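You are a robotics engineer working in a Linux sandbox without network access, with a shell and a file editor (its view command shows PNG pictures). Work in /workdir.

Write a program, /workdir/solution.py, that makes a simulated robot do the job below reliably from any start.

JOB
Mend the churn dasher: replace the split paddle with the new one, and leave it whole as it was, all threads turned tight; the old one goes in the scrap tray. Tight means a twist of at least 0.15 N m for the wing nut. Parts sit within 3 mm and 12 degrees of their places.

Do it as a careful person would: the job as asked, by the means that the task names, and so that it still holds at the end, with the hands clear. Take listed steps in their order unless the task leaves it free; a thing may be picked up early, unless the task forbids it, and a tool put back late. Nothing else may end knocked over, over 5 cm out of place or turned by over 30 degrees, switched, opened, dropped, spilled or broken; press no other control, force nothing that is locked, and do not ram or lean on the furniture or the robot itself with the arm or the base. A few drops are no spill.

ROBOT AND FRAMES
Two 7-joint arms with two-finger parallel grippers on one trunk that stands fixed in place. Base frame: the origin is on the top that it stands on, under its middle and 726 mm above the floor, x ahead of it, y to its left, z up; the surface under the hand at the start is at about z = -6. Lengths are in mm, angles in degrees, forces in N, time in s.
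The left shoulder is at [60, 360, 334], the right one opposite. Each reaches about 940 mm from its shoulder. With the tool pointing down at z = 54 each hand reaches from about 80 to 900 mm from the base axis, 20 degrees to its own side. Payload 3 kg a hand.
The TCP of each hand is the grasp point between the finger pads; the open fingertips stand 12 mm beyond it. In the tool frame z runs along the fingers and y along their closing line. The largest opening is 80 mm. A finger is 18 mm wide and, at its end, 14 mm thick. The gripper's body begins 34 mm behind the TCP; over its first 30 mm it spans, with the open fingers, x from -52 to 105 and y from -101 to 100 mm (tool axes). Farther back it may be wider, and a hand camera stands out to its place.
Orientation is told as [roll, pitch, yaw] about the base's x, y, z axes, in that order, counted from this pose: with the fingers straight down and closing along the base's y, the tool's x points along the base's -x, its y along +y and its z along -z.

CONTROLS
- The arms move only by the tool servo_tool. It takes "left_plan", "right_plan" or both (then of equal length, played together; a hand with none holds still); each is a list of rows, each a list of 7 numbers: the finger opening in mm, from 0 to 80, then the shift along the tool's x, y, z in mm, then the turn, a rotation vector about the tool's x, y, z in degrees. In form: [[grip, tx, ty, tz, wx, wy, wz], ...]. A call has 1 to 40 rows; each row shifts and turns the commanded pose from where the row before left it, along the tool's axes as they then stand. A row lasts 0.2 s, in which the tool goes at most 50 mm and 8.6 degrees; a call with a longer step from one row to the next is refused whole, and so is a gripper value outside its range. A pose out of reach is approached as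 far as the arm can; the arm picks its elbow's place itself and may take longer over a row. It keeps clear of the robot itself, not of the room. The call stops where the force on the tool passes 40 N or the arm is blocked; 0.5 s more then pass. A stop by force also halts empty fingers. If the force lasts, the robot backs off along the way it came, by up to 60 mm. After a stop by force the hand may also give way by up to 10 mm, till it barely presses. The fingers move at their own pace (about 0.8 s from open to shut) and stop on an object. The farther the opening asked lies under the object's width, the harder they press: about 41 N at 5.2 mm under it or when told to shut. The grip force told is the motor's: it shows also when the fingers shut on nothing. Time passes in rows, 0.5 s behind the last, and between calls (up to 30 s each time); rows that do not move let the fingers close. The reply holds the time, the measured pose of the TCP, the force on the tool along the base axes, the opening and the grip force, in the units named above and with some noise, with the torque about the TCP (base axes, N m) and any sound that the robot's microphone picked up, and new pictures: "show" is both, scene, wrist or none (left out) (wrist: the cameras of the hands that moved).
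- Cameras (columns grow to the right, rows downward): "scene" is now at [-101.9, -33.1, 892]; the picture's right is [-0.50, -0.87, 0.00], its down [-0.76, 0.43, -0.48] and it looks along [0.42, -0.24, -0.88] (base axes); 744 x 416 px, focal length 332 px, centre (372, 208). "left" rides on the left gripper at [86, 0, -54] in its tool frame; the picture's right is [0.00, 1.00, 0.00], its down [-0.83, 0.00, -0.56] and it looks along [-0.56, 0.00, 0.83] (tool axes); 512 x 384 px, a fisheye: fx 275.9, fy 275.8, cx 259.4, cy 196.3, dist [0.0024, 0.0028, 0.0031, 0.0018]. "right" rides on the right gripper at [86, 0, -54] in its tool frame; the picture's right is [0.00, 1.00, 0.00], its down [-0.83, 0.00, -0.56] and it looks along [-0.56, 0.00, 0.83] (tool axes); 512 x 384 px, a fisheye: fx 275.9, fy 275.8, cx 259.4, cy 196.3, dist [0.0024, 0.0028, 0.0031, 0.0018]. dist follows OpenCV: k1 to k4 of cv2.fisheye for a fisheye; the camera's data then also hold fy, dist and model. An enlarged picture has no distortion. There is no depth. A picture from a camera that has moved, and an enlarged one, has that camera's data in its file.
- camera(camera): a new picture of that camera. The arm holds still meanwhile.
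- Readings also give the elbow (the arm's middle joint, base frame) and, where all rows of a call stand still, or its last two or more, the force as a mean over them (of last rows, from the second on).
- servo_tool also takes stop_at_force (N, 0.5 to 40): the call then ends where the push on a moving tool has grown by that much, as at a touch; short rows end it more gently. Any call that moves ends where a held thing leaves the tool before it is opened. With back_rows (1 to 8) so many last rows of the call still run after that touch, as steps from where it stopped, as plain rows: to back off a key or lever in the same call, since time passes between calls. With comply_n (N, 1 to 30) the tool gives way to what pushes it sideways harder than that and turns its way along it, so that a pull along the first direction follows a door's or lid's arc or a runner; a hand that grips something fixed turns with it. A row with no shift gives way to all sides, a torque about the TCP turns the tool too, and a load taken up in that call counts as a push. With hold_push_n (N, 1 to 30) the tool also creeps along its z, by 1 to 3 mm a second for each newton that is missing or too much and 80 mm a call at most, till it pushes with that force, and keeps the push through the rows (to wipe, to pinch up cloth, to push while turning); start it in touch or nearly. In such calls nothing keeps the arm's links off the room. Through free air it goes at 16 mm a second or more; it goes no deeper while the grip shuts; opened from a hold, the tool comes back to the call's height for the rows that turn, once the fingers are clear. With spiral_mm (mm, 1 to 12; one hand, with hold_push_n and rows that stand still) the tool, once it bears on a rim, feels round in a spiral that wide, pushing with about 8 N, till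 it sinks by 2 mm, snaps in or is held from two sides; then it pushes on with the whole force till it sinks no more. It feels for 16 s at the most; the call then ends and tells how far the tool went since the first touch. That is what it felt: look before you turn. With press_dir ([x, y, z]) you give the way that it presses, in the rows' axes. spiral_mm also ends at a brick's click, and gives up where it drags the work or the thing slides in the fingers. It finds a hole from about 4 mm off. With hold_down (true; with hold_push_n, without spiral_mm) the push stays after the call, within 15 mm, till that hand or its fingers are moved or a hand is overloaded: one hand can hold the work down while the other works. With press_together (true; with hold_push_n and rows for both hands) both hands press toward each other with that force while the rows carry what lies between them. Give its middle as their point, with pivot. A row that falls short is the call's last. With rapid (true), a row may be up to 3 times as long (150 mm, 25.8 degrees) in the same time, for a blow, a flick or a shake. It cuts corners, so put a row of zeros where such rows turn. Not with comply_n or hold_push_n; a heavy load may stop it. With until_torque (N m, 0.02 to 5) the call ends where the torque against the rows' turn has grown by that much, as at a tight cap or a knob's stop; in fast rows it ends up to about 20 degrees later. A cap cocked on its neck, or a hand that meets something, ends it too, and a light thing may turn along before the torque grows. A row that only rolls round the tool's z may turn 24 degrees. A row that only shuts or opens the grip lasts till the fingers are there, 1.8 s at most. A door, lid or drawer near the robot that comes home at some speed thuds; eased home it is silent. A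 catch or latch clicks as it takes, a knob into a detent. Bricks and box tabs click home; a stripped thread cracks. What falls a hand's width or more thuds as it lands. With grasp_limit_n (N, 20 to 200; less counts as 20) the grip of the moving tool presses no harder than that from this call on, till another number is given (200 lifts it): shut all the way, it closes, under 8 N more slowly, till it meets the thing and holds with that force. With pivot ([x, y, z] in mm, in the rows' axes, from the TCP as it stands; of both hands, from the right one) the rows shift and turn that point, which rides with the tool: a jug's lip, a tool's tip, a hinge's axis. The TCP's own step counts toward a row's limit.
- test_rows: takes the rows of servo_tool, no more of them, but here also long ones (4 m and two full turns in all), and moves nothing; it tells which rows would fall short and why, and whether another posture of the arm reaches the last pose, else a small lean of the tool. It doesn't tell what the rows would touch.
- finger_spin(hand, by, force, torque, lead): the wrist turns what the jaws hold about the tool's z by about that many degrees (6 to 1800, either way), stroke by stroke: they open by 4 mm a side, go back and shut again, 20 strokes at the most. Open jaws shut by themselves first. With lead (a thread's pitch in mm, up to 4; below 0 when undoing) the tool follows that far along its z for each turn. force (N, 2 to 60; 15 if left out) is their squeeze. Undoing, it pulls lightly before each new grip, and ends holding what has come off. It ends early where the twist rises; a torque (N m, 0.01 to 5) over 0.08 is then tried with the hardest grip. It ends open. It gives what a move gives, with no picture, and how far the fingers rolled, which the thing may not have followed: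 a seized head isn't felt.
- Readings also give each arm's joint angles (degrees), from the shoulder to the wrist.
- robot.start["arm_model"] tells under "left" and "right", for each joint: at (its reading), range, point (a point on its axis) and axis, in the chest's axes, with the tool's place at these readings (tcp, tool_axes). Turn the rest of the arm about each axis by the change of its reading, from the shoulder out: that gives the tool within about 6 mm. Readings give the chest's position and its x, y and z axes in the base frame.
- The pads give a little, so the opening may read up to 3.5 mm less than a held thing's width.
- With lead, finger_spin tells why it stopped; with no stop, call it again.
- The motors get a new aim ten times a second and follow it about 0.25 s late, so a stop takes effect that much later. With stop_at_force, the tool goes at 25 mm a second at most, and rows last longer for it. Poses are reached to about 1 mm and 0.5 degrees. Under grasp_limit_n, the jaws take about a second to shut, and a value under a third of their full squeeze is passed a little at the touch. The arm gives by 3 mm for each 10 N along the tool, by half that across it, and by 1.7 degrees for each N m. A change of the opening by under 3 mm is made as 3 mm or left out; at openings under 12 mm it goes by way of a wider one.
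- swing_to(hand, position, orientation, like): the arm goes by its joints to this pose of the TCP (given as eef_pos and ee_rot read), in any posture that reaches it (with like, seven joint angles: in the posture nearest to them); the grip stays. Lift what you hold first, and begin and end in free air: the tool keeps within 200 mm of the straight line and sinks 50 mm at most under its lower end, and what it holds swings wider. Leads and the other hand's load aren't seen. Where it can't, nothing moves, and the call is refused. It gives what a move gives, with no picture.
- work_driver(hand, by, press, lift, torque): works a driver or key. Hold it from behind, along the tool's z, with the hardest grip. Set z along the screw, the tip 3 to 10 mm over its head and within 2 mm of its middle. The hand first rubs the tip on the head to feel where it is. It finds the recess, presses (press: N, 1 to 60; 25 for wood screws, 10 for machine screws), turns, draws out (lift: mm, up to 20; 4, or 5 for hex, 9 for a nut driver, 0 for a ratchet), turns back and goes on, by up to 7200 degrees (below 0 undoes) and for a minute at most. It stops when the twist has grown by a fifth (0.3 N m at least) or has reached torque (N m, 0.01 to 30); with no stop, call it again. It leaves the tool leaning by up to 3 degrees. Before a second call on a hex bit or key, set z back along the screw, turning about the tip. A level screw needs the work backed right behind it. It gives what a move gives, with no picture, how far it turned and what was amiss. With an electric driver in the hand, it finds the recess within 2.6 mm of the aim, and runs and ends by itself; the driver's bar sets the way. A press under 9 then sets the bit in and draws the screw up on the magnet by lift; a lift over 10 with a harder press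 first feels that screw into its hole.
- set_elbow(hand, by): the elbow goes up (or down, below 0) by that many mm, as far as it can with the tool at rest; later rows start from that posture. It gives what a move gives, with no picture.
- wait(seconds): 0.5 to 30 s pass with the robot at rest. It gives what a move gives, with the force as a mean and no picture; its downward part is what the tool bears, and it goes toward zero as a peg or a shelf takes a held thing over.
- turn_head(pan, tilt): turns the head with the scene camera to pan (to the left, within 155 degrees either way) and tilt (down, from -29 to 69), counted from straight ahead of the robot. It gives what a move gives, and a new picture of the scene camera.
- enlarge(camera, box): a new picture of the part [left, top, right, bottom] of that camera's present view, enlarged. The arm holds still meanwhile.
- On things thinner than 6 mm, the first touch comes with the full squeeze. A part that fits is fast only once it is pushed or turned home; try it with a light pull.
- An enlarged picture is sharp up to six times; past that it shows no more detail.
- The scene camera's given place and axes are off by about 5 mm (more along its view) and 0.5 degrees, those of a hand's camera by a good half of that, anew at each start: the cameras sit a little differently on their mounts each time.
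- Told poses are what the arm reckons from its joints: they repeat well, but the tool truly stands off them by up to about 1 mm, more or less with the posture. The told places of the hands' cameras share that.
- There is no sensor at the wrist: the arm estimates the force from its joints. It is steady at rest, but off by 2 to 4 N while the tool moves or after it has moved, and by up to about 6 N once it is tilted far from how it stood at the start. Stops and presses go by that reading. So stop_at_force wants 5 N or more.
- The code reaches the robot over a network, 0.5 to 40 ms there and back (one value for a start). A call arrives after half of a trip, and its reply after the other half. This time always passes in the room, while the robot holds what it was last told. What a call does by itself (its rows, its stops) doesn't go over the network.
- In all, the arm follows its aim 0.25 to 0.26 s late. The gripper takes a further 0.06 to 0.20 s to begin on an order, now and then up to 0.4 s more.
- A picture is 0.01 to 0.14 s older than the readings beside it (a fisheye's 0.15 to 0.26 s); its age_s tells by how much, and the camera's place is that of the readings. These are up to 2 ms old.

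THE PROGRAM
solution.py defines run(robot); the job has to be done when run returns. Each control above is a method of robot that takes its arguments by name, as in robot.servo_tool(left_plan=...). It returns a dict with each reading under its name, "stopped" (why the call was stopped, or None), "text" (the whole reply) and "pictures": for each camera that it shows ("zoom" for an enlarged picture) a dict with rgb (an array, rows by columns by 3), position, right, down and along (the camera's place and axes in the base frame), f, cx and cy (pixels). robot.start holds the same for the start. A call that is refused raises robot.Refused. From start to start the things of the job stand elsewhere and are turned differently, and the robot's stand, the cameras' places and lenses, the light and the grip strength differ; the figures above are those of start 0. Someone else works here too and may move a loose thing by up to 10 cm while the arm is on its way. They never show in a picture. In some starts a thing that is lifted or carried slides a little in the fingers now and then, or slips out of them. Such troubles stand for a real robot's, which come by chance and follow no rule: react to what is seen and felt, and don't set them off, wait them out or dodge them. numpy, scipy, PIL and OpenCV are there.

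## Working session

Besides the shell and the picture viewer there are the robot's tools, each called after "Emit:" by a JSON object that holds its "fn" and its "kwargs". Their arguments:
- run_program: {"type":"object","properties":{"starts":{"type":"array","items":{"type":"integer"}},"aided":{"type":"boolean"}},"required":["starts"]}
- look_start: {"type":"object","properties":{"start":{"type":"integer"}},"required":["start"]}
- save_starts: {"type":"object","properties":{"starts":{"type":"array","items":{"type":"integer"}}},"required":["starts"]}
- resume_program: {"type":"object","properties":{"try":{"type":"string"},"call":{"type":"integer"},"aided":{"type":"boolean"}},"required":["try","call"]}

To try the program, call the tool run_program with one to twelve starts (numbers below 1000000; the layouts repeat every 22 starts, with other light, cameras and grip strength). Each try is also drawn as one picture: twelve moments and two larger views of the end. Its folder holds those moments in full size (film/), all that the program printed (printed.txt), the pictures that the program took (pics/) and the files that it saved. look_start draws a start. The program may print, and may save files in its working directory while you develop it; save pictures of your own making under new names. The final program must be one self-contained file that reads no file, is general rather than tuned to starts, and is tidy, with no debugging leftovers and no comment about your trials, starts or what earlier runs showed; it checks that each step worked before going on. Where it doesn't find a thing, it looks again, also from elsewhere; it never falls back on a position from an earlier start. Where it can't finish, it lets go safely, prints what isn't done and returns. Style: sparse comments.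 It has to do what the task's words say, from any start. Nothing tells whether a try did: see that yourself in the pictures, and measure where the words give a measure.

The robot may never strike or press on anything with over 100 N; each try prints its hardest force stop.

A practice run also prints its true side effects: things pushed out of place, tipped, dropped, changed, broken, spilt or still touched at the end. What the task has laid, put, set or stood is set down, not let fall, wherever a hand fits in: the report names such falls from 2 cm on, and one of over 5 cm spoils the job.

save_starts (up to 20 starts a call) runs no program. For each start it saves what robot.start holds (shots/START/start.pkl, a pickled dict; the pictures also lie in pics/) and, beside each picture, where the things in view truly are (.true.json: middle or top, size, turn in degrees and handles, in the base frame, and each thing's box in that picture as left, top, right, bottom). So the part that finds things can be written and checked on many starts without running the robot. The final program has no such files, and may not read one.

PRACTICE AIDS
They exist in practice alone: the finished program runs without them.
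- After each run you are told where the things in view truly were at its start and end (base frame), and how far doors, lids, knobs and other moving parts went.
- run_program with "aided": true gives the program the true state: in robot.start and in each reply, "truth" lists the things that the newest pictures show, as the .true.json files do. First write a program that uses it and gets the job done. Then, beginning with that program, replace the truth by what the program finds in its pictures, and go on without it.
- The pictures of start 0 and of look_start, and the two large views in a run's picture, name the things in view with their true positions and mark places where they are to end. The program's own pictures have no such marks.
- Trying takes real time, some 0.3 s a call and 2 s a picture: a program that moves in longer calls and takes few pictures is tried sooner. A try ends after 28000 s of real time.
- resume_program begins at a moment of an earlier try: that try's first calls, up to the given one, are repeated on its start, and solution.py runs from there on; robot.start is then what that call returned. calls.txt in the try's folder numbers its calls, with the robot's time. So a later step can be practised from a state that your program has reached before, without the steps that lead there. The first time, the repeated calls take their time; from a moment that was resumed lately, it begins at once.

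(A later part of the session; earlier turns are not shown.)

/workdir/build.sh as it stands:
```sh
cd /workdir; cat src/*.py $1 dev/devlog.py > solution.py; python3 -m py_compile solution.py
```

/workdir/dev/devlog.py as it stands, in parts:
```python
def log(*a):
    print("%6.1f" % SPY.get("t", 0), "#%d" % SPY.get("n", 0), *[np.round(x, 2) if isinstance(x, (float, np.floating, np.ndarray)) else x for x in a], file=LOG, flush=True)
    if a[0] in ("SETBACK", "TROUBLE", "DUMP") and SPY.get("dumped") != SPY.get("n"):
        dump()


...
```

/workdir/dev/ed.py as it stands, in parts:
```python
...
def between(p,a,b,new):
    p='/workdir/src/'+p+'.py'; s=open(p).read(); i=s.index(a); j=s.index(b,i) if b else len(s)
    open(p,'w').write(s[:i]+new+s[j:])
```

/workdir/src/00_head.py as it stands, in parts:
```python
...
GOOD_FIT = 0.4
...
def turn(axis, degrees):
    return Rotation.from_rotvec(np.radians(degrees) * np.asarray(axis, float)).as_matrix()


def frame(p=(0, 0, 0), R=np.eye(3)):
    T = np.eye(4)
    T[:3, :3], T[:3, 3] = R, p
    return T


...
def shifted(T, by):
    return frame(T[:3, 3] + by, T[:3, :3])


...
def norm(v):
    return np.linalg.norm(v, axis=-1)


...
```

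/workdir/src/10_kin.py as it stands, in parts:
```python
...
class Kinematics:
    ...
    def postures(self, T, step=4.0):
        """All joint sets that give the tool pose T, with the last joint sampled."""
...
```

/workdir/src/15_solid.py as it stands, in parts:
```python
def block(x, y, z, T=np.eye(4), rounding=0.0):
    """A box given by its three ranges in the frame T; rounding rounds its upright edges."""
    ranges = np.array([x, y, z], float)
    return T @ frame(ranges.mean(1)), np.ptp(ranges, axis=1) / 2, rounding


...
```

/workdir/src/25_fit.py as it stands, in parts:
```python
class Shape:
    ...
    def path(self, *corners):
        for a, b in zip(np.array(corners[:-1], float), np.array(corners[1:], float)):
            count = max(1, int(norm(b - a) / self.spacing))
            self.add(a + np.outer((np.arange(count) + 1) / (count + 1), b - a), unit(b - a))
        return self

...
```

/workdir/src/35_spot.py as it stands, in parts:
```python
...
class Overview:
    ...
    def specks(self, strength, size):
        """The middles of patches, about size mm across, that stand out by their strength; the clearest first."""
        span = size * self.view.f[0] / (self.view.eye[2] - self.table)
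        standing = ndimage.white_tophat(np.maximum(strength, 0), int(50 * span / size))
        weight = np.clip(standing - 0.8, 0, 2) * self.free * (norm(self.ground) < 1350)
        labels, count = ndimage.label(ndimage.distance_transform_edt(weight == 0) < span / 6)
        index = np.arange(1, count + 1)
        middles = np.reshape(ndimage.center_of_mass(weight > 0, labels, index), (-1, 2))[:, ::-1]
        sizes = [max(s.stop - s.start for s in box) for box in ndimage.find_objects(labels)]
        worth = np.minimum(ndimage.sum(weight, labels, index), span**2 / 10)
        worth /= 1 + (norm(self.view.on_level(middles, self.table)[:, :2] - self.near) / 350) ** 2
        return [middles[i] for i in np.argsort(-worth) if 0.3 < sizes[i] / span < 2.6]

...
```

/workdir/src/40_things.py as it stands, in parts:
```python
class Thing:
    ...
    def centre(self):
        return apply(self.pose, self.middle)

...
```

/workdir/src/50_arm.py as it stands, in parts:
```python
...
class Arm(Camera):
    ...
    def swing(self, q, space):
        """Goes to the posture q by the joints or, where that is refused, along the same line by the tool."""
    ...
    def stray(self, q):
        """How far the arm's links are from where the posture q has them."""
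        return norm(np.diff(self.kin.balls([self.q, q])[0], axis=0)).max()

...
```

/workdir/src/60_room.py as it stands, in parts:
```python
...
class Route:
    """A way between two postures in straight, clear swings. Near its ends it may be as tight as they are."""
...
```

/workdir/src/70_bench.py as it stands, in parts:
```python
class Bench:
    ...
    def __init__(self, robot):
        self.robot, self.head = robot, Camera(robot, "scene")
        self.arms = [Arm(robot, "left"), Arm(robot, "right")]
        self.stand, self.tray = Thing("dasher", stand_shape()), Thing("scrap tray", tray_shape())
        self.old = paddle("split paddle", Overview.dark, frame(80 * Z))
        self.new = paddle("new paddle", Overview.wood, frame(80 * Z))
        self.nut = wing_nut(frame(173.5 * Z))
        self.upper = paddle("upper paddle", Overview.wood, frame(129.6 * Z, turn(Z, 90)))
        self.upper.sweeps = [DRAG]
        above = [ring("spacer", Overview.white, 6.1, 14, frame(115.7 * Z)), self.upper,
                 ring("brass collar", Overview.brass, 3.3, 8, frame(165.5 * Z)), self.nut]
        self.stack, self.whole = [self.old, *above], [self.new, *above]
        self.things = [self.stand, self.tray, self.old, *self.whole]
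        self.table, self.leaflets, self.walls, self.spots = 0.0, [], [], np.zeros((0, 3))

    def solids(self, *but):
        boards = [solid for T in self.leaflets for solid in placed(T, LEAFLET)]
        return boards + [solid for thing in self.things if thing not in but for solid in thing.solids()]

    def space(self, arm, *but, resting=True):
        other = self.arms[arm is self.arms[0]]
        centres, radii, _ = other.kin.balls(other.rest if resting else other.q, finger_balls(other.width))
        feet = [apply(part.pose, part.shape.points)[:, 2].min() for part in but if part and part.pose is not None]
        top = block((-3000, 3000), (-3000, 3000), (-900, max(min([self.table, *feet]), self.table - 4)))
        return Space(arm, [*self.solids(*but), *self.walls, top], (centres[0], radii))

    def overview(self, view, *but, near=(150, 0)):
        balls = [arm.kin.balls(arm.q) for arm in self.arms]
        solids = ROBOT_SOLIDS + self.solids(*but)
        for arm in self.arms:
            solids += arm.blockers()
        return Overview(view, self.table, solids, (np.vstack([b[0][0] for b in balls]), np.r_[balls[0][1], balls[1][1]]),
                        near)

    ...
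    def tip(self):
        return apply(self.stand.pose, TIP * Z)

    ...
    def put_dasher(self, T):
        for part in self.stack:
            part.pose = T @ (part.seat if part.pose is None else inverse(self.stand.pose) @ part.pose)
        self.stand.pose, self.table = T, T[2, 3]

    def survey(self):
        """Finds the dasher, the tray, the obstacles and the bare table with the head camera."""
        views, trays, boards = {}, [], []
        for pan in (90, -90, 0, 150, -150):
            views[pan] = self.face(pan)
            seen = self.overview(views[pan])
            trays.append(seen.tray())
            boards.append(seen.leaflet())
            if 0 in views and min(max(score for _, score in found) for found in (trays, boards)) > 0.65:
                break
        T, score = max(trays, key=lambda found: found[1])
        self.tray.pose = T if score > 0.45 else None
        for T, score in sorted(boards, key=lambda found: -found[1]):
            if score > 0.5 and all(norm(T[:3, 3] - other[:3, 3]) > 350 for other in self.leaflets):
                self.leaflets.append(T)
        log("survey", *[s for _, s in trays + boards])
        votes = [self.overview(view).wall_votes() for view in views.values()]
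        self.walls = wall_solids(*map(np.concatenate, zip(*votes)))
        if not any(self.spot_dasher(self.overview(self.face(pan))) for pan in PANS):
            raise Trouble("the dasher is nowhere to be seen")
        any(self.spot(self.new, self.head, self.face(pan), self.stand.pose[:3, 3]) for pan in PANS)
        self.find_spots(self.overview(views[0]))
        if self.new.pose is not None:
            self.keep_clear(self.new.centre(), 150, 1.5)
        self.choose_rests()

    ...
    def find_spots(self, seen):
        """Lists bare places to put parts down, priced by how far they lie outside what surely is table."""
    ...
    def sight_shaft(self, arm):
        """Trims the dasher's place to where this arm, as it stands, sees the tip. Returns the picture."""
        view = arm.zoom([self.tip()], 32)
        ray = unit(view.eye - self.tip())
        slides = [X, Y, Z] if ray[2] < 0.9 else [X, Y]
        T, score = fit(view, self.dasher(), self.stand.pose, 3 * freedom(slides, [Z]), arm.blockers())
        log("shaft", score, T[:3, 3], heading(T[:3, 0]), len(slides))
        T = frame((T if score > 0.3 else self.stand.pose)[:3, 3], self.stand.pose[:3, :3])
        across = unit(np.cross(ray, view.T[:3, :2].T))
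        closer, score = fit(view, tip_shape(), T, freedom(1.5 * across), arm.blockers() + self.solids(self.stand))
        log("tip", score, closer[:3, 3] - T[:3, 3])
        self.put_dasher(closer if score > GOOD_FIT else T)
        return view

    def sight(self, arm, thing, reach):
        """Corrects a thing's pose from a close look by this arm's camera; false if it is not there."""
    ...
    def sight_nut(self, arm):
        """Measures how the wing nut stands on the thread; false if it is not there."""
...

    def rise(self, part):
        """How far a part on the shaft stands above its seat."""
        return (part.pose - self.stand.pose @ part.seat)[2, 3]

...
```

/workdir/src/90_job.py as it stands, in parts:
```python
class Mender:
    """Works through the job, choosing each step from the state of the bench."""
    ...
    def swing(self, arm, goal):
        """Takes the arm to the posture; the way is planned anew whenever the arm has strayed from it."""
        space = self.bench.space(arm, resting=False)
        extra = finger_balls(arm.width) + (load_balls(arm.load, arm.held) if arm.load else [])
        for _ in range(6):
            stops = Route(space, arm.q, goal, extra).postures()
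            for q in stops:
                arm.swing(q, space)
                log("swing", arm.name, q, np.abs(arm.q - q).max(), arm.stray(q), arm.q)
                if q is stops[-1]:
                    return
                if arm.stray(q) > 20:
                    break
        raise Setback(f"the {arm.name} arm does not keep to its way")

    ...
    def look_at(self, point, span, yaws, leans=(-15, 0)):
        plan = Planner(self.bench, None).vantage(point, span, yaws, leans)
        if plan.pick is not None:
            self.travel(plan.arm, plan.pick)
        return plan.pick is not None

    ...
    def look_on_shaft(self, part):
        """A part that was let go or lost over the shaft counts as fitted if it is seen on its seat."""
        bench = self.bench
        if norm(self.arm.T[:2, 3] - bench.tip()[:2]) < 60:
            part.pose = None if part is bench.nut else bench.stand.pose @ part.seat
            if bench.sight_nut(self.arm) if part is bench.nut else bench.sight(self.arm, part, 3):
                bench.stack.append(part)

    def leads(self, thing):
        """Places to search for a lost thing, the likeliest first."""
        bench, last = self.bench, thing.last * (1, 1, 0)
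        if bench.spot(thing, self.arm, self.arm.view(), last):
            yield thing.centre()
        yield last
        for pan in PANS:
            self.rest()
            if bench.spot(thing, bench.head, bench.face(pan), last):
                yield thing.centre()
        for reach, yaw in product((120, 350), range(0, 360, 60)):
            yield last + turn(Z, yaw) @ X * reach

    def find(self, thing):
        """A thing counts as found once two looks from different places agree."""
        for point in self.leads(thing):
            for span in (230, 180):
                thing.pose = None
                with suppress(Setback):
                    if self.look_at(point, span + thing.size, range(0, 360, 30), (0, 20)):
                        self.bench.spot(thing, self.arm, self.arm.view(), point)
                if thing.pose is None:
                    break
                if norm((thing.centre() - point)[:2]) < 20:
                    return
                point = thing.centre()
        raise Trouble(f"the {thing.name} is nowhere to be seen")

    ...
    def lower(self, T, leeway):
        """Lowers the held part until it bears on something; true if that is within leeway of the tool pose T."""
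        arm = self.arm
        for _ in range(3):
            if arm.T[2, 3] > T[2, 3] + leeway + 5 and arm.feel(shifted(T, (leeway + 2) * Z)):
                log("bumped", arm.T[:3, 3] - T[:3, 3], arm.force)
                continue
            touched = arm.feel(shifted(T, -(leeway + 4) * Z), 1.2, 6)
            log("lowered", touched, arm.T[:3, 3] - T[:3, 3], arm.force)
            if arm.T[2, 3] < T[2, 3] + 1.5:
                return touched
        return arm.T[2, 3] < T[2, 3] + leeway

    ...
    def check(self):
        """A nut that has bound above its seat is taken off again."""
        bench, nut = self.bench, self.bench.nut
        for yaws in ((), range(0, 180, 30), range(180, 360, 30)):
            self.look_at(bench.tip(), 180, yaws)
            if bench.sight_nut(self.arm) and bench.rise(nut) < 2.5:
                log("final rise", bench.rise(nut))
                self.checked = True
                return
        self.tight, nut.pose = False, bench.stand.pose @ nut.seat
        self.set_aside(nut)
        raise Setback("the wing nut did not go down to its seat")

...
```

```bash
cd /workdir && python3 - <<'E'
import sys; sys.path.insert(0,'dev'); from ed import *
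sub('70_bench',
('''        self.table, self.leaflets, self.walls, self.spots = 0.0, [], [], np.zeros((0, 3))
''','''        self.table, self.leaflets, self.walls, self.spots = 0.0, [], [], np.zeros((0, 3))
        self.workplace = [arm.kin.shoulder for arm in self.arms]
'''),
('''    def space(self, arm, *but, resting=True):
''','''    def outskirts(self):
        """Away from the job's things, the arms keep high over whatever else may stand there."""
        sides = [turn(Z, yaw) for yaw in range(0, 360, 45)] if self.stand.pose is not None else []
        return [block((max(self.workplace @ R @ X) + 250, 3000), (-3000, 3000), (-900, 360), frame(R=R)) for R in sides]

    def space(self, arm, *but, resting=True):
'''),
('''[*self.solids(*but), *self.walls, top]''','''[*self.solids(*but), *self.walls, *self.outskirts(), top]'''),
('''        self.find_spots(self.overview(views[0]))
''','''        self.workplace += [thing.centre() for thing in self.things if thing.pose is not None]
        self.find_spots(self.overview(views[0]))
'''),
('''        slides = [X, Y, Z] if ray[2] < 0.9 else [X, Y]
''','''        slides = [X, Y, Z] if ray[2] < 0.9 and len(self.stack) > 3 else [X, Y]
'''),
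('''        self.put_dasher(closer if score > GOOD_FIT else T)
''','''        self.put_dasher(closer if score > GOOD_FIT and self.nut not in self.stack else T)
'''))
sub('35_spot',
('''        labels, count = ndimage.label(ndimage.distance''','''        if not weight.any():
            return []
        labels, count = ndimage.label(ndimage.distance'''))
sub('90_job',
('''            stops = Route(space, arm.q, goal, extra).postures()
            for q in stops:
                arm.swing(q, space)
                log("swing", arm.name, q, np.abs(arm.q - q).max(), arm.stray(q), arm.q)
                if q is stops[-1]:
                    return
                if arm.stray(q) > 20:
                    break
''','''            for q in Route(space, arm.q, goal, extra).postures():
                arm.swing(q, space)
                log("swing", arm.name, q, np.abs(arm.q - q).max(), arm.stray(q), arm.q)
                if arm.stray(q) > 20:
                    break
            if np.allclose(q, goal) and arm.stray(goal) < 45:
                return
'''),
('''                return touched
''','''                return touched or arm.T[2, 3] > T[2, 3] - leeway
'''),
('''                if norm((thing.centre() - point)[:2]) < 20:
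                    return
''','''                if norm((thing.centre() - point)[:2]) < 20:
                    self.bench.workplace.append(point)
                    return
'''),
('''            self.look_at(bench.tip(), 180, yaws)
            if bench''','''            self.look_at(bench.tip(), 180, yaws)
            nut.pose = bench.stand.pose @ nut.seat
            if bench'''))
E
cat dev/t51.py; grep -n "shaft\|tip\|sight\|nut\|SETB\|locate\|entered\|lowered" runs/057_start122/log.txt | grep -v truth | cut -c1-150 | sed -n 1,130p
```

```text
import glob,re,sys,numpy as np,collections
S=collections.defaultdict(list); E=collections.defaultdict(list)
for f in sorted(sum([glob.glob(f'../runs/{b}*/log.txt') for b in sys.argv[1:]],[])):
    L=[l for l in open(f) if 'truth' not in l]; z=None; part=None
    for i,l in enumerate(L):
        w=re.sub(r'[\[\]]',' ',l).split()
        if len(w)<3: continue
        if w[2]=='locate': z=float(w[6])
        if w[2]=='plan': part=w[3]
        if w[2]=='shaft':
            nxt=L[i+2].split()[2] if i+2<len(L) else ''
            t=re.sub(r'[\[\]]',' ',L[i+1]).split(); tip=np.array(t[4:7],float)
            key=('held '+part if nxt=='near/far' else 'nut' if nxt=='nut' else 'pick '+str(part),w[-1])
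            S[key].append((float(w[6])-z,np.linalg.norm(tip) if float(t[3])>.4 else 0)); zs=float(w[6])+tip[2]*(float(t[3])>.4)
        if w[2]=='entered': E[part].append(float(w[3]))
        if w[2]=='sight' and 'lowered' in L[i-1] and 'entered' in L[i-2]: S[('seat '+part,'')].append((zs+float(w[-2])-z,float(w[-2])))
for k in sorted(S):
    a=np.array(S[k]); print(k,len(a),'dz mean %.2f sd %.2f range %.1f %.1f | tip mean %.2f max %.2f'%(a[:,0].mean(),a[:,0].std(),a[:,0].min(),a[:,0].max(),a[:,1].mean(),abs(a[:,1]).max()))
print(np.round(sorted(E['wing']),1))
11:  35.9 #18 locate 0.75 [235.7  297.52  -9.03] -95.76
13:  37.2 #20 locate 0.74 [235.73 297.5   -8.98] -95.75
16:  47.3 #23 shaft 0.65 [235.85 298.31  -8.72] -95.71 3
17:  47.3 #23 tip 0.0 [0. 0. 0.]
18:  47.3 #23 nut 0.69 [ -0.12   0.2  173.36] -97.1
19:  51.9 #27 at nut 0.0 [-0.75 -0.01 -0.18]
21:  58.0 #31 at nut 0.34 [-0.35 -0.21  0.28]
23:  64.7 #35 at nut 0.84 [-0.35 -0.11 -0.42]
25:  71.9 #40 at nut 1.34 [-0.25  0.09 -0.12]
27:  78.8 #44 at nut 1.84 [ 0.05  0.19 -0.72]
29:  86.6 #49 at nut 2.34 [ 0.15  0.19 -0.42]
31:  93.1 #53 at nut 2.84 [-0.15  0.09 -0.32]
33: 100.6 #58 at nut 3.34 [ 0.35 -0.11  0.48]
35: 107.7 #62 at nut 3.84 [0.25 0.09 0.48]
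38: 116.5 #68 at nut 4.34 [ 0.45  0.39 -0.12]
41: 125.1 #74 at nut 4.84 [-0.45 -0.01  0.38]
44: 133.9 #80 at nut 5.34 [ 0.25 -0.01  0.08]
47: 142.6 #86 at nut 5.84 [0.15 0.29 0.28]
50: 149.7 #91 plan wing nut 2.42 right [ 0.  0. 14.] -1.0 [378.89  94.96  -8.72]
55: 153.7 #95 held wing nut 0.71 [ 1.21 -0.06  0.08] [-0.01  0.21  6.49]
56: 159.2 #98 lowered True [-0.48 -0.21 -0.5 ] [0.6 0.4 2.5]
58: 165.2 #102 sight wing nut 0.62 [-0.25 -0.3  -0.25] -1.01
63: 171.5 #107 shaft 0.63 [235.61 297.94  -8.72] -95.54 2
64: 171.5 #107 tip 0.88 [-0.16 -0.08  0.02]
66: 173.6 #110 shaft 0.67 [235.37 298.17  -8.7 ] -95.65 2
67: 173.6 #110 tip 0.83 [-0.08 -0.12  0.02]
74: 190.9 #122 lowered True [-0.06 -0.2  -0.6 ] [0.3 1.  2.2]
76: 196.5 #126 sight brass collar 0.75 [ 0.28 -0.08  0.01] 0.0
82: 204.2 #132 shaft 0.66 [236.24 298.13  -8.08] -95.55 3
83: 204.2 #132 tip 0.71 [-0.37  0.15  0.26]
85: 206.3 #135 shaft 0.72 [236.34 298.06  -8.29] -95.55 3
86: 206.3 #135 tip 0.71 [-0.27  0.06  0.23]
93: 226.3 #147 lowered True [ 0.91  0.07 -0.82] [-0.3 -0.1  2.1]
95: 231.6 #151 sight upper paddle 0.94 [ 0.32 -0.34  0.1 ] 0.12
101: 239.9 #157 shaft 0.6 [235.91 297.64  -8.05] -95.82 2
102: 239.9 #157 tip 0.77 [-0.06 -0.12  0.02]
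104: 241.9 #160 shaft 0.64 [235.53 297.69  -8.03] -95.87 2
105: 241.9 #160 tip 0.71 [-0.01 -0.13  0.01]
111: 261.8 #171 lowered True [ 1.04  0.   -0.87] [0.7 1.5 4.5]
113: 267.5 #175 sight spacer 0.67 [ 0.05  0.37 -0.28] 0.0
120: 294.2 #182 shaft 0.64 [235.77 297.76  -8.02] -96.02 2
121: 294.2 #182 tip 0.81 [-0.25 -0.05  0.01]
123: 296.2 #185 shaft 0.62 [235.46 297.86  -8.02] -95.94 2
124: 296.2 #185 tip 0.82 [-0.15 -0.04 -0.01]
131: 321.2 #197 lowered True [ 1.14  0.38 -0.67] [1.3 2.4 3.6]
133: 326.7 #201 sight split paddle 0.81 [-0.27 -0.83 -0.19] 0.07
137: 331.1 #205 sight split paddle 0.83 [ 0.41 -0.11 -0.14] 0.03
139: 333.3 #208 sight split paddle 0.79 [-0.21 -0.05 -0.16] -0.0
145: 349.9 #218 sight scrap tray 0.82 [ 2.83 -3.39 -0.09] -0.25
149: 356.6 #223 lowered True [ 0.35  0.16 -0.15] [-1.2 -0.6  1.2]
151: 362.0 #227 sight split paddle 0.95 [ 0.06 -0.58 -0.12] 0.2
159: 382.8 #235 sight new paddle 0.97 [ 0.85  0.56 -0.08] 0.23
161: 384.9 #238 sight new paddle 0.96 [ 0.07 -0.38  0.24] -0.01
169: 404.4 #250 shaft 0.6 [235.38 297.75  -8.03] -96.33 2
170: 404.4 #250 tip 0.85 [-0.01 -0.01 -0.  ]
177: 411.2 #257 entered 7.11 [-0.61  0.73 95.39] [1.3 2.  3. ]
178: 417.8 #259 lowered True [-0.51 -0.77 -1.41] [1.8 2.8 4.8]
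180: 425.7 #263 sight new paddle 0.83 [ 0.01  0.18 -0.68] 0.24
185: 433.4 #268 sight spacer 0.68 [ 0.62 -0.24  0.34] 0.0
187: 435.4 #271 sight spacer 0.78 [-0.12 -0.02 -0.27] 0.0
191: 446.6 #279 shaft 0.52 [235.69 297.44  -8.03] -95.81 2
192: 446.6 #279 tip 0.7 [ 0.34  0.02 -0.  ]
199: 453.3 #286 entered 6.54 [-0.84  0.09 60.26] [-0.1  0.9  3.3]
200: 458.2 #288 lowered True [ 0.46  0.19 -0.84] [-0.2 -0.1  5. ]
202: 464.5 #292 sight spacer 0.59 [ 0.15  0.13 -0.53] 0.0
208: 472.2 #298 sight upper paddle 0.93 [0.11 0.09 0.14] 0.01
210: 474.3 #301 sight upper paddle 0.9 [-0.28 -0.04 -0.37] 0.02
215: 487.2 #310 shaft 0.53 [236.61 297.75  -6.7 ] -94.82 3
216: 487.2 #310 tip 0.75 [-0.09  0.04  0.06]
223: 494.1 #317 entered 6.64 [ 0.07  0.31 46.26] [0.9 0.3 0.8]
224: 498.9 #319 lowered True [-0.93  0.21 -2.14] [-3.3  0.6  3.1]
226: 505.9 #324 sight upper paddle 0.87 [-0.77  0.09 -2.41] 3.92
231: 513.6 #329 sight brass collar 0.72 [-0.1  -0.5   0.08] 0.0
233: 515.7 #332 sight brass collar 0.75 [0.14 0.06 0.1 ] 0.0
238: 527.5 #341 shaft 0.49 [235.62 297.57  -6.64] -95.77 2
239: 527.5 #341 tip 0.81 [ 0.36  0.29 -0.06]
246: 534.4 #348 entered 7.57 [-0.03  0.56  9.43] [1.  2.3 4.2]
247: 537.4 #350 lowered True [-0.03  0.46 -1.87] [0.2 1.1 5.5]
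249: 541.6 #354 sight brass collar 0.88 [-0.18  0.41 -2.35] 0.0
250: 541.6 #354 plan wing nut 4.06 right [ 0.  0. 14.] -1.0 [235.98 297.86 166.8 ]
255: 549.1 #360 sight wing nut 0.72 [ 1.01  0.55 -0.31] 0.3
257: 551.1 #363 sight wing nut 0.69 [-0.27 -0.15  0.73] 3.47
262: 564.4 #373 shaft 0.56 [236.08 298.15  -6.53] -95.27 3
263: 564.4 #373 tip 0.73 [ 0.69  0.38 -0.79]
266: 565.5 #375 held wing nut 0.75 [-0.25 -0.33  0.06] [ 0.01  0.49 -2.62]
270: 570.5 #380 entered 1.32 [-0.18 -0.06  7.68] [-0.3  0.1  0.9]
271: 571.8 #381 SETBACK the wing nut missed the shaft
272: 571.8 #381 plan wing nut 2.0 right [ 0.02  0.38 13.94] -1.0 [236.76 298.52 166.18]
275: 576.0 #385 shaft 0.53 [236.32 297.82  -5.92] -96.11 3
276: 576.0 #385 tip 0.73 [-0.46  1.08 -1.06]
279: 577.2 #387 held wing nut 0.77 [-0.07  0.37  0.17] [0.   0.   2.76]
283: 582.6 #392 entered 1.99 [ 0.04 -0.5   7.01] [-0.4  1.   3.1]
286: 591.3 #396 SETBACK the wing nut did not catch the thread
287: 591.3 #396 plan wing nut 2.3 right [ 0.09  0.   13.78] -1.0 [351.89  94.96  -6.99]
292: 595.5 #400 held wing nut 0.77 [ 0.4  -0.28  0.31] [-0.    0.21 -2.27]
293: 602.0 #403 lowered True [ 0.53  0.07 -1.68] [-0.6  0.4  3. ]
295: 607.7 #407 sight wing nut 0.65 [-0.01  0.08 -0.9 ] -1.0
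296: 607.7 #407 plan wing nut 3.62 right [ 0.  0. 14.] -1.0 [235.86 298.9  166.51]
299: 611.5 #411 sight wing nut 0.67 [ 0.09  0.08 -0.02] -0.02
301: 613.5 #414 sight wing nut 0.65 [-0.   -0.26  0.13] -1.17
306: 627.0 #424 shaft 0.51 [235.84 297.27  -7.26] -95.82 3
307: 627.0 #424 tip 0.64 [ 0.12  0.86 -0.78]
310: 628.2 #426 held wing nut 0.72 [-0.25 -0.19 -0.5 ] [0.   0.64 0.27]
314: 633.3 #431 entered 1.86 [-0.27 -0.15  7.14] [-0.9 -0.1  0.9]
317: 642.1 #435 SETBACK the wing nut did not catch the thread
318: 642.1 #435 plan wing nut 2.89 right [ 0.09  0.19 14.4 ] -1.0 [235.96 298.13 165.46]
322: 649.6 #440 shaft 0.53 [236.12 297.93  -5.94] -96.01 3
323: 649.6 #440 tip 0.72 [-0.29  1.05 -1.01]
326: 650.8 #442 held wing nut 0.71 [0.78 0.26 0.56] [ 0.03  1.86 12.7 ]
330: 656.0 #447 entered 2.66 [-0.44 -0.02  6.34] [1.2 0.3 0.2]
333: 665.5 #451 SETBACK the wing nut did not catch the thread
334: 665.5 #451 plan wing nut 2.33 right [-1.14  0.14 13.81] -1.0 [378.89  94.96  -6.95]
339: 669.4 #455 held wing nut 0.67 [ 1.5  -0.66  0.01] [0.06 0.59 9.35]
340: 675.8 #458 lowered True [-0.91 -0.07 -2.23] [0.5 0.1 2.2]
342: 681.5 #462 sight wing nut 0.64 [-0.14 -0.19 -0.07] 2.84
343: 681.5 #462 plan wing nut 3.65 right [ 0.  0. 14.] -1.0 [235.82 298.98 166.55]
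346: 685.5 #466 sight wing nut 0.67 [-0.19  0.71 -0.55] 1.78
348: 687.6 #469 sight wing nut 0.71 [ 0.23 -0.42  0.5 ] -5.39
353: 700.9 #479 shaft 0.54 [235.68 298.18  -6.42] -95.27 3
354: 700.9 #479 tip 0.74 [ 0.68  0.38 -0.77]
357: 702.1 #481 held wing nut 0.76 [ 0.55 -0.35  0.59] [ 0.01  0.1  -1.44]
361: 707.5 #486 entered 2.11 [-0.63 -0.26  6.89] [0.3 0.2 2.1]
364: 716.4 #490 SETBACK the wing nut did not catch the thread
365: 716.4 #490 plan wing nut 3.2 right [-0.58  0.34 13.41] -1.0 [236.36 298.55 166.3 ]
369: 722.1 #495 shaft 0.57 [236.15 298.25  -6.02] -96.73 3
370: 722.1 #495 tip 0.72 [ 0.84 -0.14 -0.85]
373: 723.2 #497 held wing nut 0.74 [ 0.58 -0.15  0.17] [-0.04  0.26 10.59]
377: 728.5 #502 entered 4.57 [-0.76  0.18  4.43] [-0.1  2.3  1.4]
381: 739.5 #509 shaft 0.46 [236.11 297.76  -5.58] -94.98 3
382: 739.5 #509 tip 0.28 [1.57 0.98 1.55]
```

```bash
cd /workdir && python3 - <<'E'
import sys; sys.path.insert(0,'dev'); from ed import *
sub('70_bench',
('''    def rise(self, part):
''','''    def sight_seated(self, arm, part):
        """Looks for the part on its seat, and trims the dasher's height by it; false if it is not there."""
        part.pose = self.stand.pose @ part.seat
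        if self.sight(arm, part, 3):
            self.put_dasher(shifted(self.stand.pose, 0.7 * self.rise(part) * Z))
        return part.pose is not None

    def rise(self, part):
'''))
between('90_job','''        if norm(self.arm.T[:2, 3] - bench.tip()[:2]) < 60:''','''    def leads(''',
'''        if norm(self.arm.T[:2, 3] - bench.tip()[:2]) < 60:
            if bench.sight_nut(self.arm) if part is bench.nut else bench.sight_seated(self.arm, part):
                bench.stack.append(part)

''')
E
cd dev; python3 t51.py 048 052 057; cat sim.py | head -90
```

```text
('held brass', '2') 22 dz mean 0.37 sd 0.92 range -0.9 2.3 | tip mean 0.32 max 1.07
('held new', '2') 43 dz mean 0.23 sd 0.53 range -0.8 1.5 | tip mean 0.06 max 1.40
('held spacer', '2') 24 dz mean 0.24 sd 0.63 range -0.8 1.5 | tip mean 0.28 max 1.08
('held upper', '2') 15 dz mean -0.08 sd 0.43 range -0.8 0.7 | tip mean 0.24 max 0.84
('held upper', '3') 8 dz mean 1.47 sd 0.92 range -0.6 2.3 | tip mean 0.16 max 0.50
('held wing', '3') 27 dz mean 0.91 sd 1.25 range -1.2 3.1 | tip mean 0.64 max 1.58
('nut', '3') 141 dz mean 0.01 sd 0.87 range -2.0 3.4 | tip mean 0.05 max 1.70
('pick brass', '2') 52 dz mean 0.01 sd 0.37 range -0.8 0.7 | tip mean 0.10 max 0.22
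('pick spacer', '2') 50 dz mean 0.26 sd 0.60 range -0.7 1.5 | tip mean 0.21 max 0.63
('pick split', '2') 52 dz mean 0.28 sd 0.61 range -0.8 1.5 | tip mean 0.21 max 0.76
('pick upper', '2') 36 dz mean -0.07 sd 0.41 range -0.8 0.7 | tip mean 0.20 max 0.49
('pick upper', '3') 16 dz mean 0.79 sd 0.37 range 0.0 1.5 | tip mean 0.20 max 0.73
('seat brass', '') 22 dz mean 0.04 sd 0.35 range -0.7 0.7 | tip mean -0.33 max 2.35
('seat new', '') 24 dz mean -0.07 sd 0.48 range -0.9 1.0 | tip mean -0.31 max 1.61
('seat spacer', '') 24 dz mean 0.27 sd 0.48 range -1.1 0.9 | tip mean 0.02 max 1.11
('seat upper', '') 22 dz mean 0.28 sd 0.45 range -0.9 1.4 | tip mean -0.22 max 2.41
[1.3 1.8 1.9 2.  2.1 2.1 2.6 2.7 2.7 2.8 2.8 2.9 3.  3.  3.1 3.1 3.2 3.2
 3.2 3.3 3.4 3.4 3.6 3.7 3.8 4.2 4.6]
# offline dry run of the planner on surveyed worlds
from util import *
src(globals())
class R: pass
def world(d,move=None):
    D=pickle.load(open(d+'/survey.pkl','rb')); r=R(); r.start=start(0); b=Bench(r)
    P=D['poses']
    if len(P)==9: b.leaflets=[P[2]]; P=P[:2]+P[3:]
    else: b.leaflets=D['leaflets']
    for t,p in zip(b.things,P): t.pose=p
    b.walls,b.spots=D['walls'],D['spots']; b.spots[:,2]=np.maximum(b.spots[:,2],0)/40
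    for a in b.arms: a.q=a.rest.copy()
    off=np.r_[D['truth']['split paddle']['centre'][:2],0]-b.stand.pose[:3,3]
    for t in b.things: t.pose=shifted(t.pose,off)
    b.choose_rests()
    return b
def travel(b,arm,q,extra):
    other=b.arms[arm is b.arms[0]]; n=''
    if np.abs(other.q-other.rest).max()>5:
        n='r%d'%len(Route(b.space(other,resting=False),other.q,other.rest,finger_balls(50)).postures()); other.q=other.rest
    p=Route(b.space(arm),arm.q,q,extra).postures(); L=np.abs(np.diff([arm.q]+p,axis=0)).max(1).sum(); arm.q=q
    return '%s%d/%d'%(n and n+'+',len(p),L)
def retry(b,f,out): return f()
def rests(bench):
    costs = {}
    for shrug in range(-30,31,5):
        bench.choose_rests(shrug)
        costs[shrug] = Planner(bench, bench.nut).at_nut().cost + abs(shrug) / 30
    if os.environ.get('V'): print({k:round(v,1) for k,v in costs.items()})
    bench.choose_rests(min(costs, key=costs.get))
def carry(b,part0,targets,out):
    for _ in range(8):
        P=Planner(b,part0); p=P.toward(targets) or P.make_room(); part=p.part
        a=travel(b,p.arm,p.pick,finger_balls(p.grasp.opening)); part.pose=None
        if part in b.stack: b.stack.remove(part)
        c=travel(b,p.arm,p.place,finger_balls(p.grasp.width)+load_balls(part,inverse(p.grasp.T))); part.pose=p.target
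        out.append('%s %s%d %.0f (%s %s)'%(part.name[:5],p.arm.name[0],np.degrees(np.arccos(np.clip(-p.grasp.T[2,2],-1,1))).round(),p.cost,a,c))
        if any(p.target is t for _,t in targets): return
def dry(d):
    t0=time.time(); b=world(d); b.keep_clear(b.new.centre(),150,float(os.environ.get('KC',1.5))); rests(b); out=[str([int(a.rest[0]) for a in b.arms])]
    try:
        p=retry(b,lambda:Planner(b,b.nut).at_nut(),out); b.nut.pose=p.source
        while b.stack: part=b.stack[-1]; carry(b,part,b.in_tray(part) if part is b.old else b.parking(part),out)
        for part in b.whole:
            carry(b,part,[(0,b.stand.pose@part.seat@T) for T in part.turns],out); b.stack.append(part)
    except (Trouble,Setback) as e: out.append('FAIL '+str(e))
    print(d.split('start')[1],'%.0fs'%(time.time()-t0),' | '.join(out),flush=True)
if __name__=='__main__':
    for n in sys.argv[1:]: dry(sorted(glob.glob(f'../runs/*_start{n}/survey.pkl'))[-1][:-11])
```

```bash
cd /workdir && sed -i 's/^    t0=time.time(); b=world(d); b.keep_clear/    t0=time.time(); b=world(d); b.workplace+=[t.centre() for t in b.things]; b.keep_clear/' dev/sim.py && cat > dev/e21.py <<'E'


def run(robot):
    m = Mender(robot); b = m.bench
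    for arm in b.arms:
        for q in ((arm.q + arm.rest) / 2, arm.rest):
            arm.swing(q, b.space(arm, resting=False))
    arm = b.arms[0]
    for goal in ((3.7,-60,0,90,0,110,0),(3.7,-60,0,110,0,90,0),(3.7,-60,0,100,0,100,0),(3.7,-50,0,90,0,100,0),(3.7,-35,0,65,0,110,0), (-16,-60,0,110,0,90,0)):
        for a in ((17.31,-22.75,11.7,119,19.35,81.7,11.75),(14.75,-28.93,2.27,97.53,9.57,97,9.17),(-4.87,-31.15,27,111.75,3.85,88.7,5.5),(20.98,-37,7.35,118.65,6.9,87.55,9.5)):
            a = np.array(a, float); goal = np.array(goal, float)
            try:
                m.swing(arm, a)
                arm.swing(goal, b.space(arm, resting=False))
                print(goal, a.round(), round(arm.stray(goal)), arm.T[:3,3].round())
            except Setback as e:
                print(goal, a, e)
E
sh build.sh dev/e21.py
```

```text
(no output)
```

Emit:
{"fn": "run_program", "kwargs": {"starts": [140], "aided": true}}

```text
start 140: the program ran to its end; ended at 202 s after 84 calls; force stops 0; side effects: none; picture: runs/058_start140/film.png
truly, at the start (base frame, mm): paddle middle [363.0, 231.0, 15.0], turned -111.0 degrees; spacer middle [242.0, 414.0, 120.0], turned -88.0 degrees; paddle middle [242.0, 414.0, 145.0], turned 2.0 degrees; brass collar middle [242.0, 414.0, 167.0], turned -88.0 degrees; wing nut middle [242.0, 414.0, 181.0], turned -88.0 degrees; split paddle middle [242.0, 414.0, 95.0], turned -88.0 degrees; dash scrap top [216.0, -168.0, 1.0], turned -76.0 degrees; leaflet middle [560.0, 235.0, 130.0], turned -75.0 degrees
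truly, at the end (base frame, mm): paddle middle [363.0, 231.0, 15.0], turned -111.0 degrees; spacer middle [242.0, 414.0, 120.0], turned -88.0 degrees; paddle middle [242.0, 414.0, 145.0], turned 2.0 degrees; brass collar middle [242.0, 414.0, 167.0], turned -88.0 degrees; wing nut middle [242.0, 414.0, 181.0], turned -88.0 degrees; split paddle middle [242.0, 414.0, 95.0], turned -88.0 degrees; dash scrap top [216.0, -168.0, 1.0], turned -76.0 degrees
[  3.7 -60.    0.   90.    0.  110.    0. ] [ 17. -23.  12. 119.  19.  82.  12.] 347 [148. 354. 835.]
[  3.7 -60.    0.   90.    0.  110.    0. ] [ 15. -29.   2.  98.  10.  97.   9.] 347 [148. 354. 835.]
[  3.7 -60.    0.   90.    0.  110.    0. ] [ -5. -31.  27. 112.   4.  89.   6.] 347 [148. 354. 836.]
[  3.7 -60.    0.   90.    0.  110.    0. ] [ 21. -37.   7. 119.   7.  88.  10.] 227 [148. 354. 835.]
[  3.7 -60.    0.  110.    0.   90.    0. ] [ 17. -23.  12. 119.  19.  82.  12.] 13 [269. 348. 770.]
[  3.7 -60.    0.  110.    0.   90.    0. ] [ 15. -29.   2.  98.  10.  97.   9.] 18 [270. 345. 772.]
[  3.7 -60.    0.  110.    0.   90.    0. ] [ -5. -31.  27. 112.   4.  89.   6.] 29 [271. 346. 771.]
[  3.7 -60.    0.  110.    0.   90.    0. ] [ 21. -37.   7. 119.   7.  88.  10.] 34 [270. 347. 772.]
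[  3.7 -60.    0.  100.    0.  100.    0. ] [ 17. -23.  12. 119.  19.  82.  12.] 439 [212. 351. 809.]
[  3.7 -60.    0.  100.    0.  100.    0. ] [ 15. -29.   2.  98.  10.  97.   9.] 438 [211. 350. 810.]
[  3.7 -60.    0.  100.    0.  100.    0. ] [ -5. -31.  27. 112.   4.  89.   6.] 439 [211. 351. 809.]
[  3.7 -60.    0.  100.    0.  100.    0. ] [ 21. -37.   7. 119.   7.  88.  10.] 405 [211. 351. 809.]
[  3.7 -50.    0.   90.    0.  100.    0. ] [ 17. -23.  12. 119.  19.  82.  12.] 2 [254. 349. 846.]
[  3.7 -50.    0.   90.    0.  100.    0. ] [ 15. -29.   2.  98.  10.  97.   9.] 1 [254. 348. 846.]
[  3.7 -50.    0.   90.    0.  100.    0. ] [ -5. -31.  27. 112.   4.  89.   6.] 1 [255. 346. 846.]
[  3.7 -50.    0.   90.    0.  100.    0. ] [ 21. -37.   7. 119.   7.  88.  10.] 2 [253. 348. 847.]
[  3.7 -35.    0.   65.    0.  110.    0. ] [ 17. -23.  12. 119.  19.  82.  12.] 2 [266. 347. 913.]
[  3.7 -35.    0.   65.    0.  110.    0. ] [ 15. -29.   2.  98.  10.  97.   9.] 2 [267. 347. 913.]
[  3.7 -35.    0.   65.    0.  110.    0. ] [ -5. -31.  27. 112.   4.  89.   6.] 3 [267. 348. 913.]
[  3.7 -35.    0.   65.    0.  110.    0. ] [ 21. -37.   7. 119.   7.  88.  10.] 4 [267. 347. 913.]
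[-16. -60.   0. 110.   0.  90.   0.] [ 17. -23.  12. 119.  19.  82.  12.] 55 [262. 417. 771.]
[-16. -60.   0. 110.   0.  90.   0.] [ 15. -29.   2.  98.  10.  97.   9.] 66 [263. 417. 771.]
[-16. -60.   0. 110.   0.  90.   0.] [ -5. -31.  27. 112.   4.  89.   6.] 20 [260. 418. 771.]
[-16. -60.   0. 110.   0.  90.   0.] [ 21. -37.   7. 119.   7.  88.  10.] 78 [261. 417. 772.]
```

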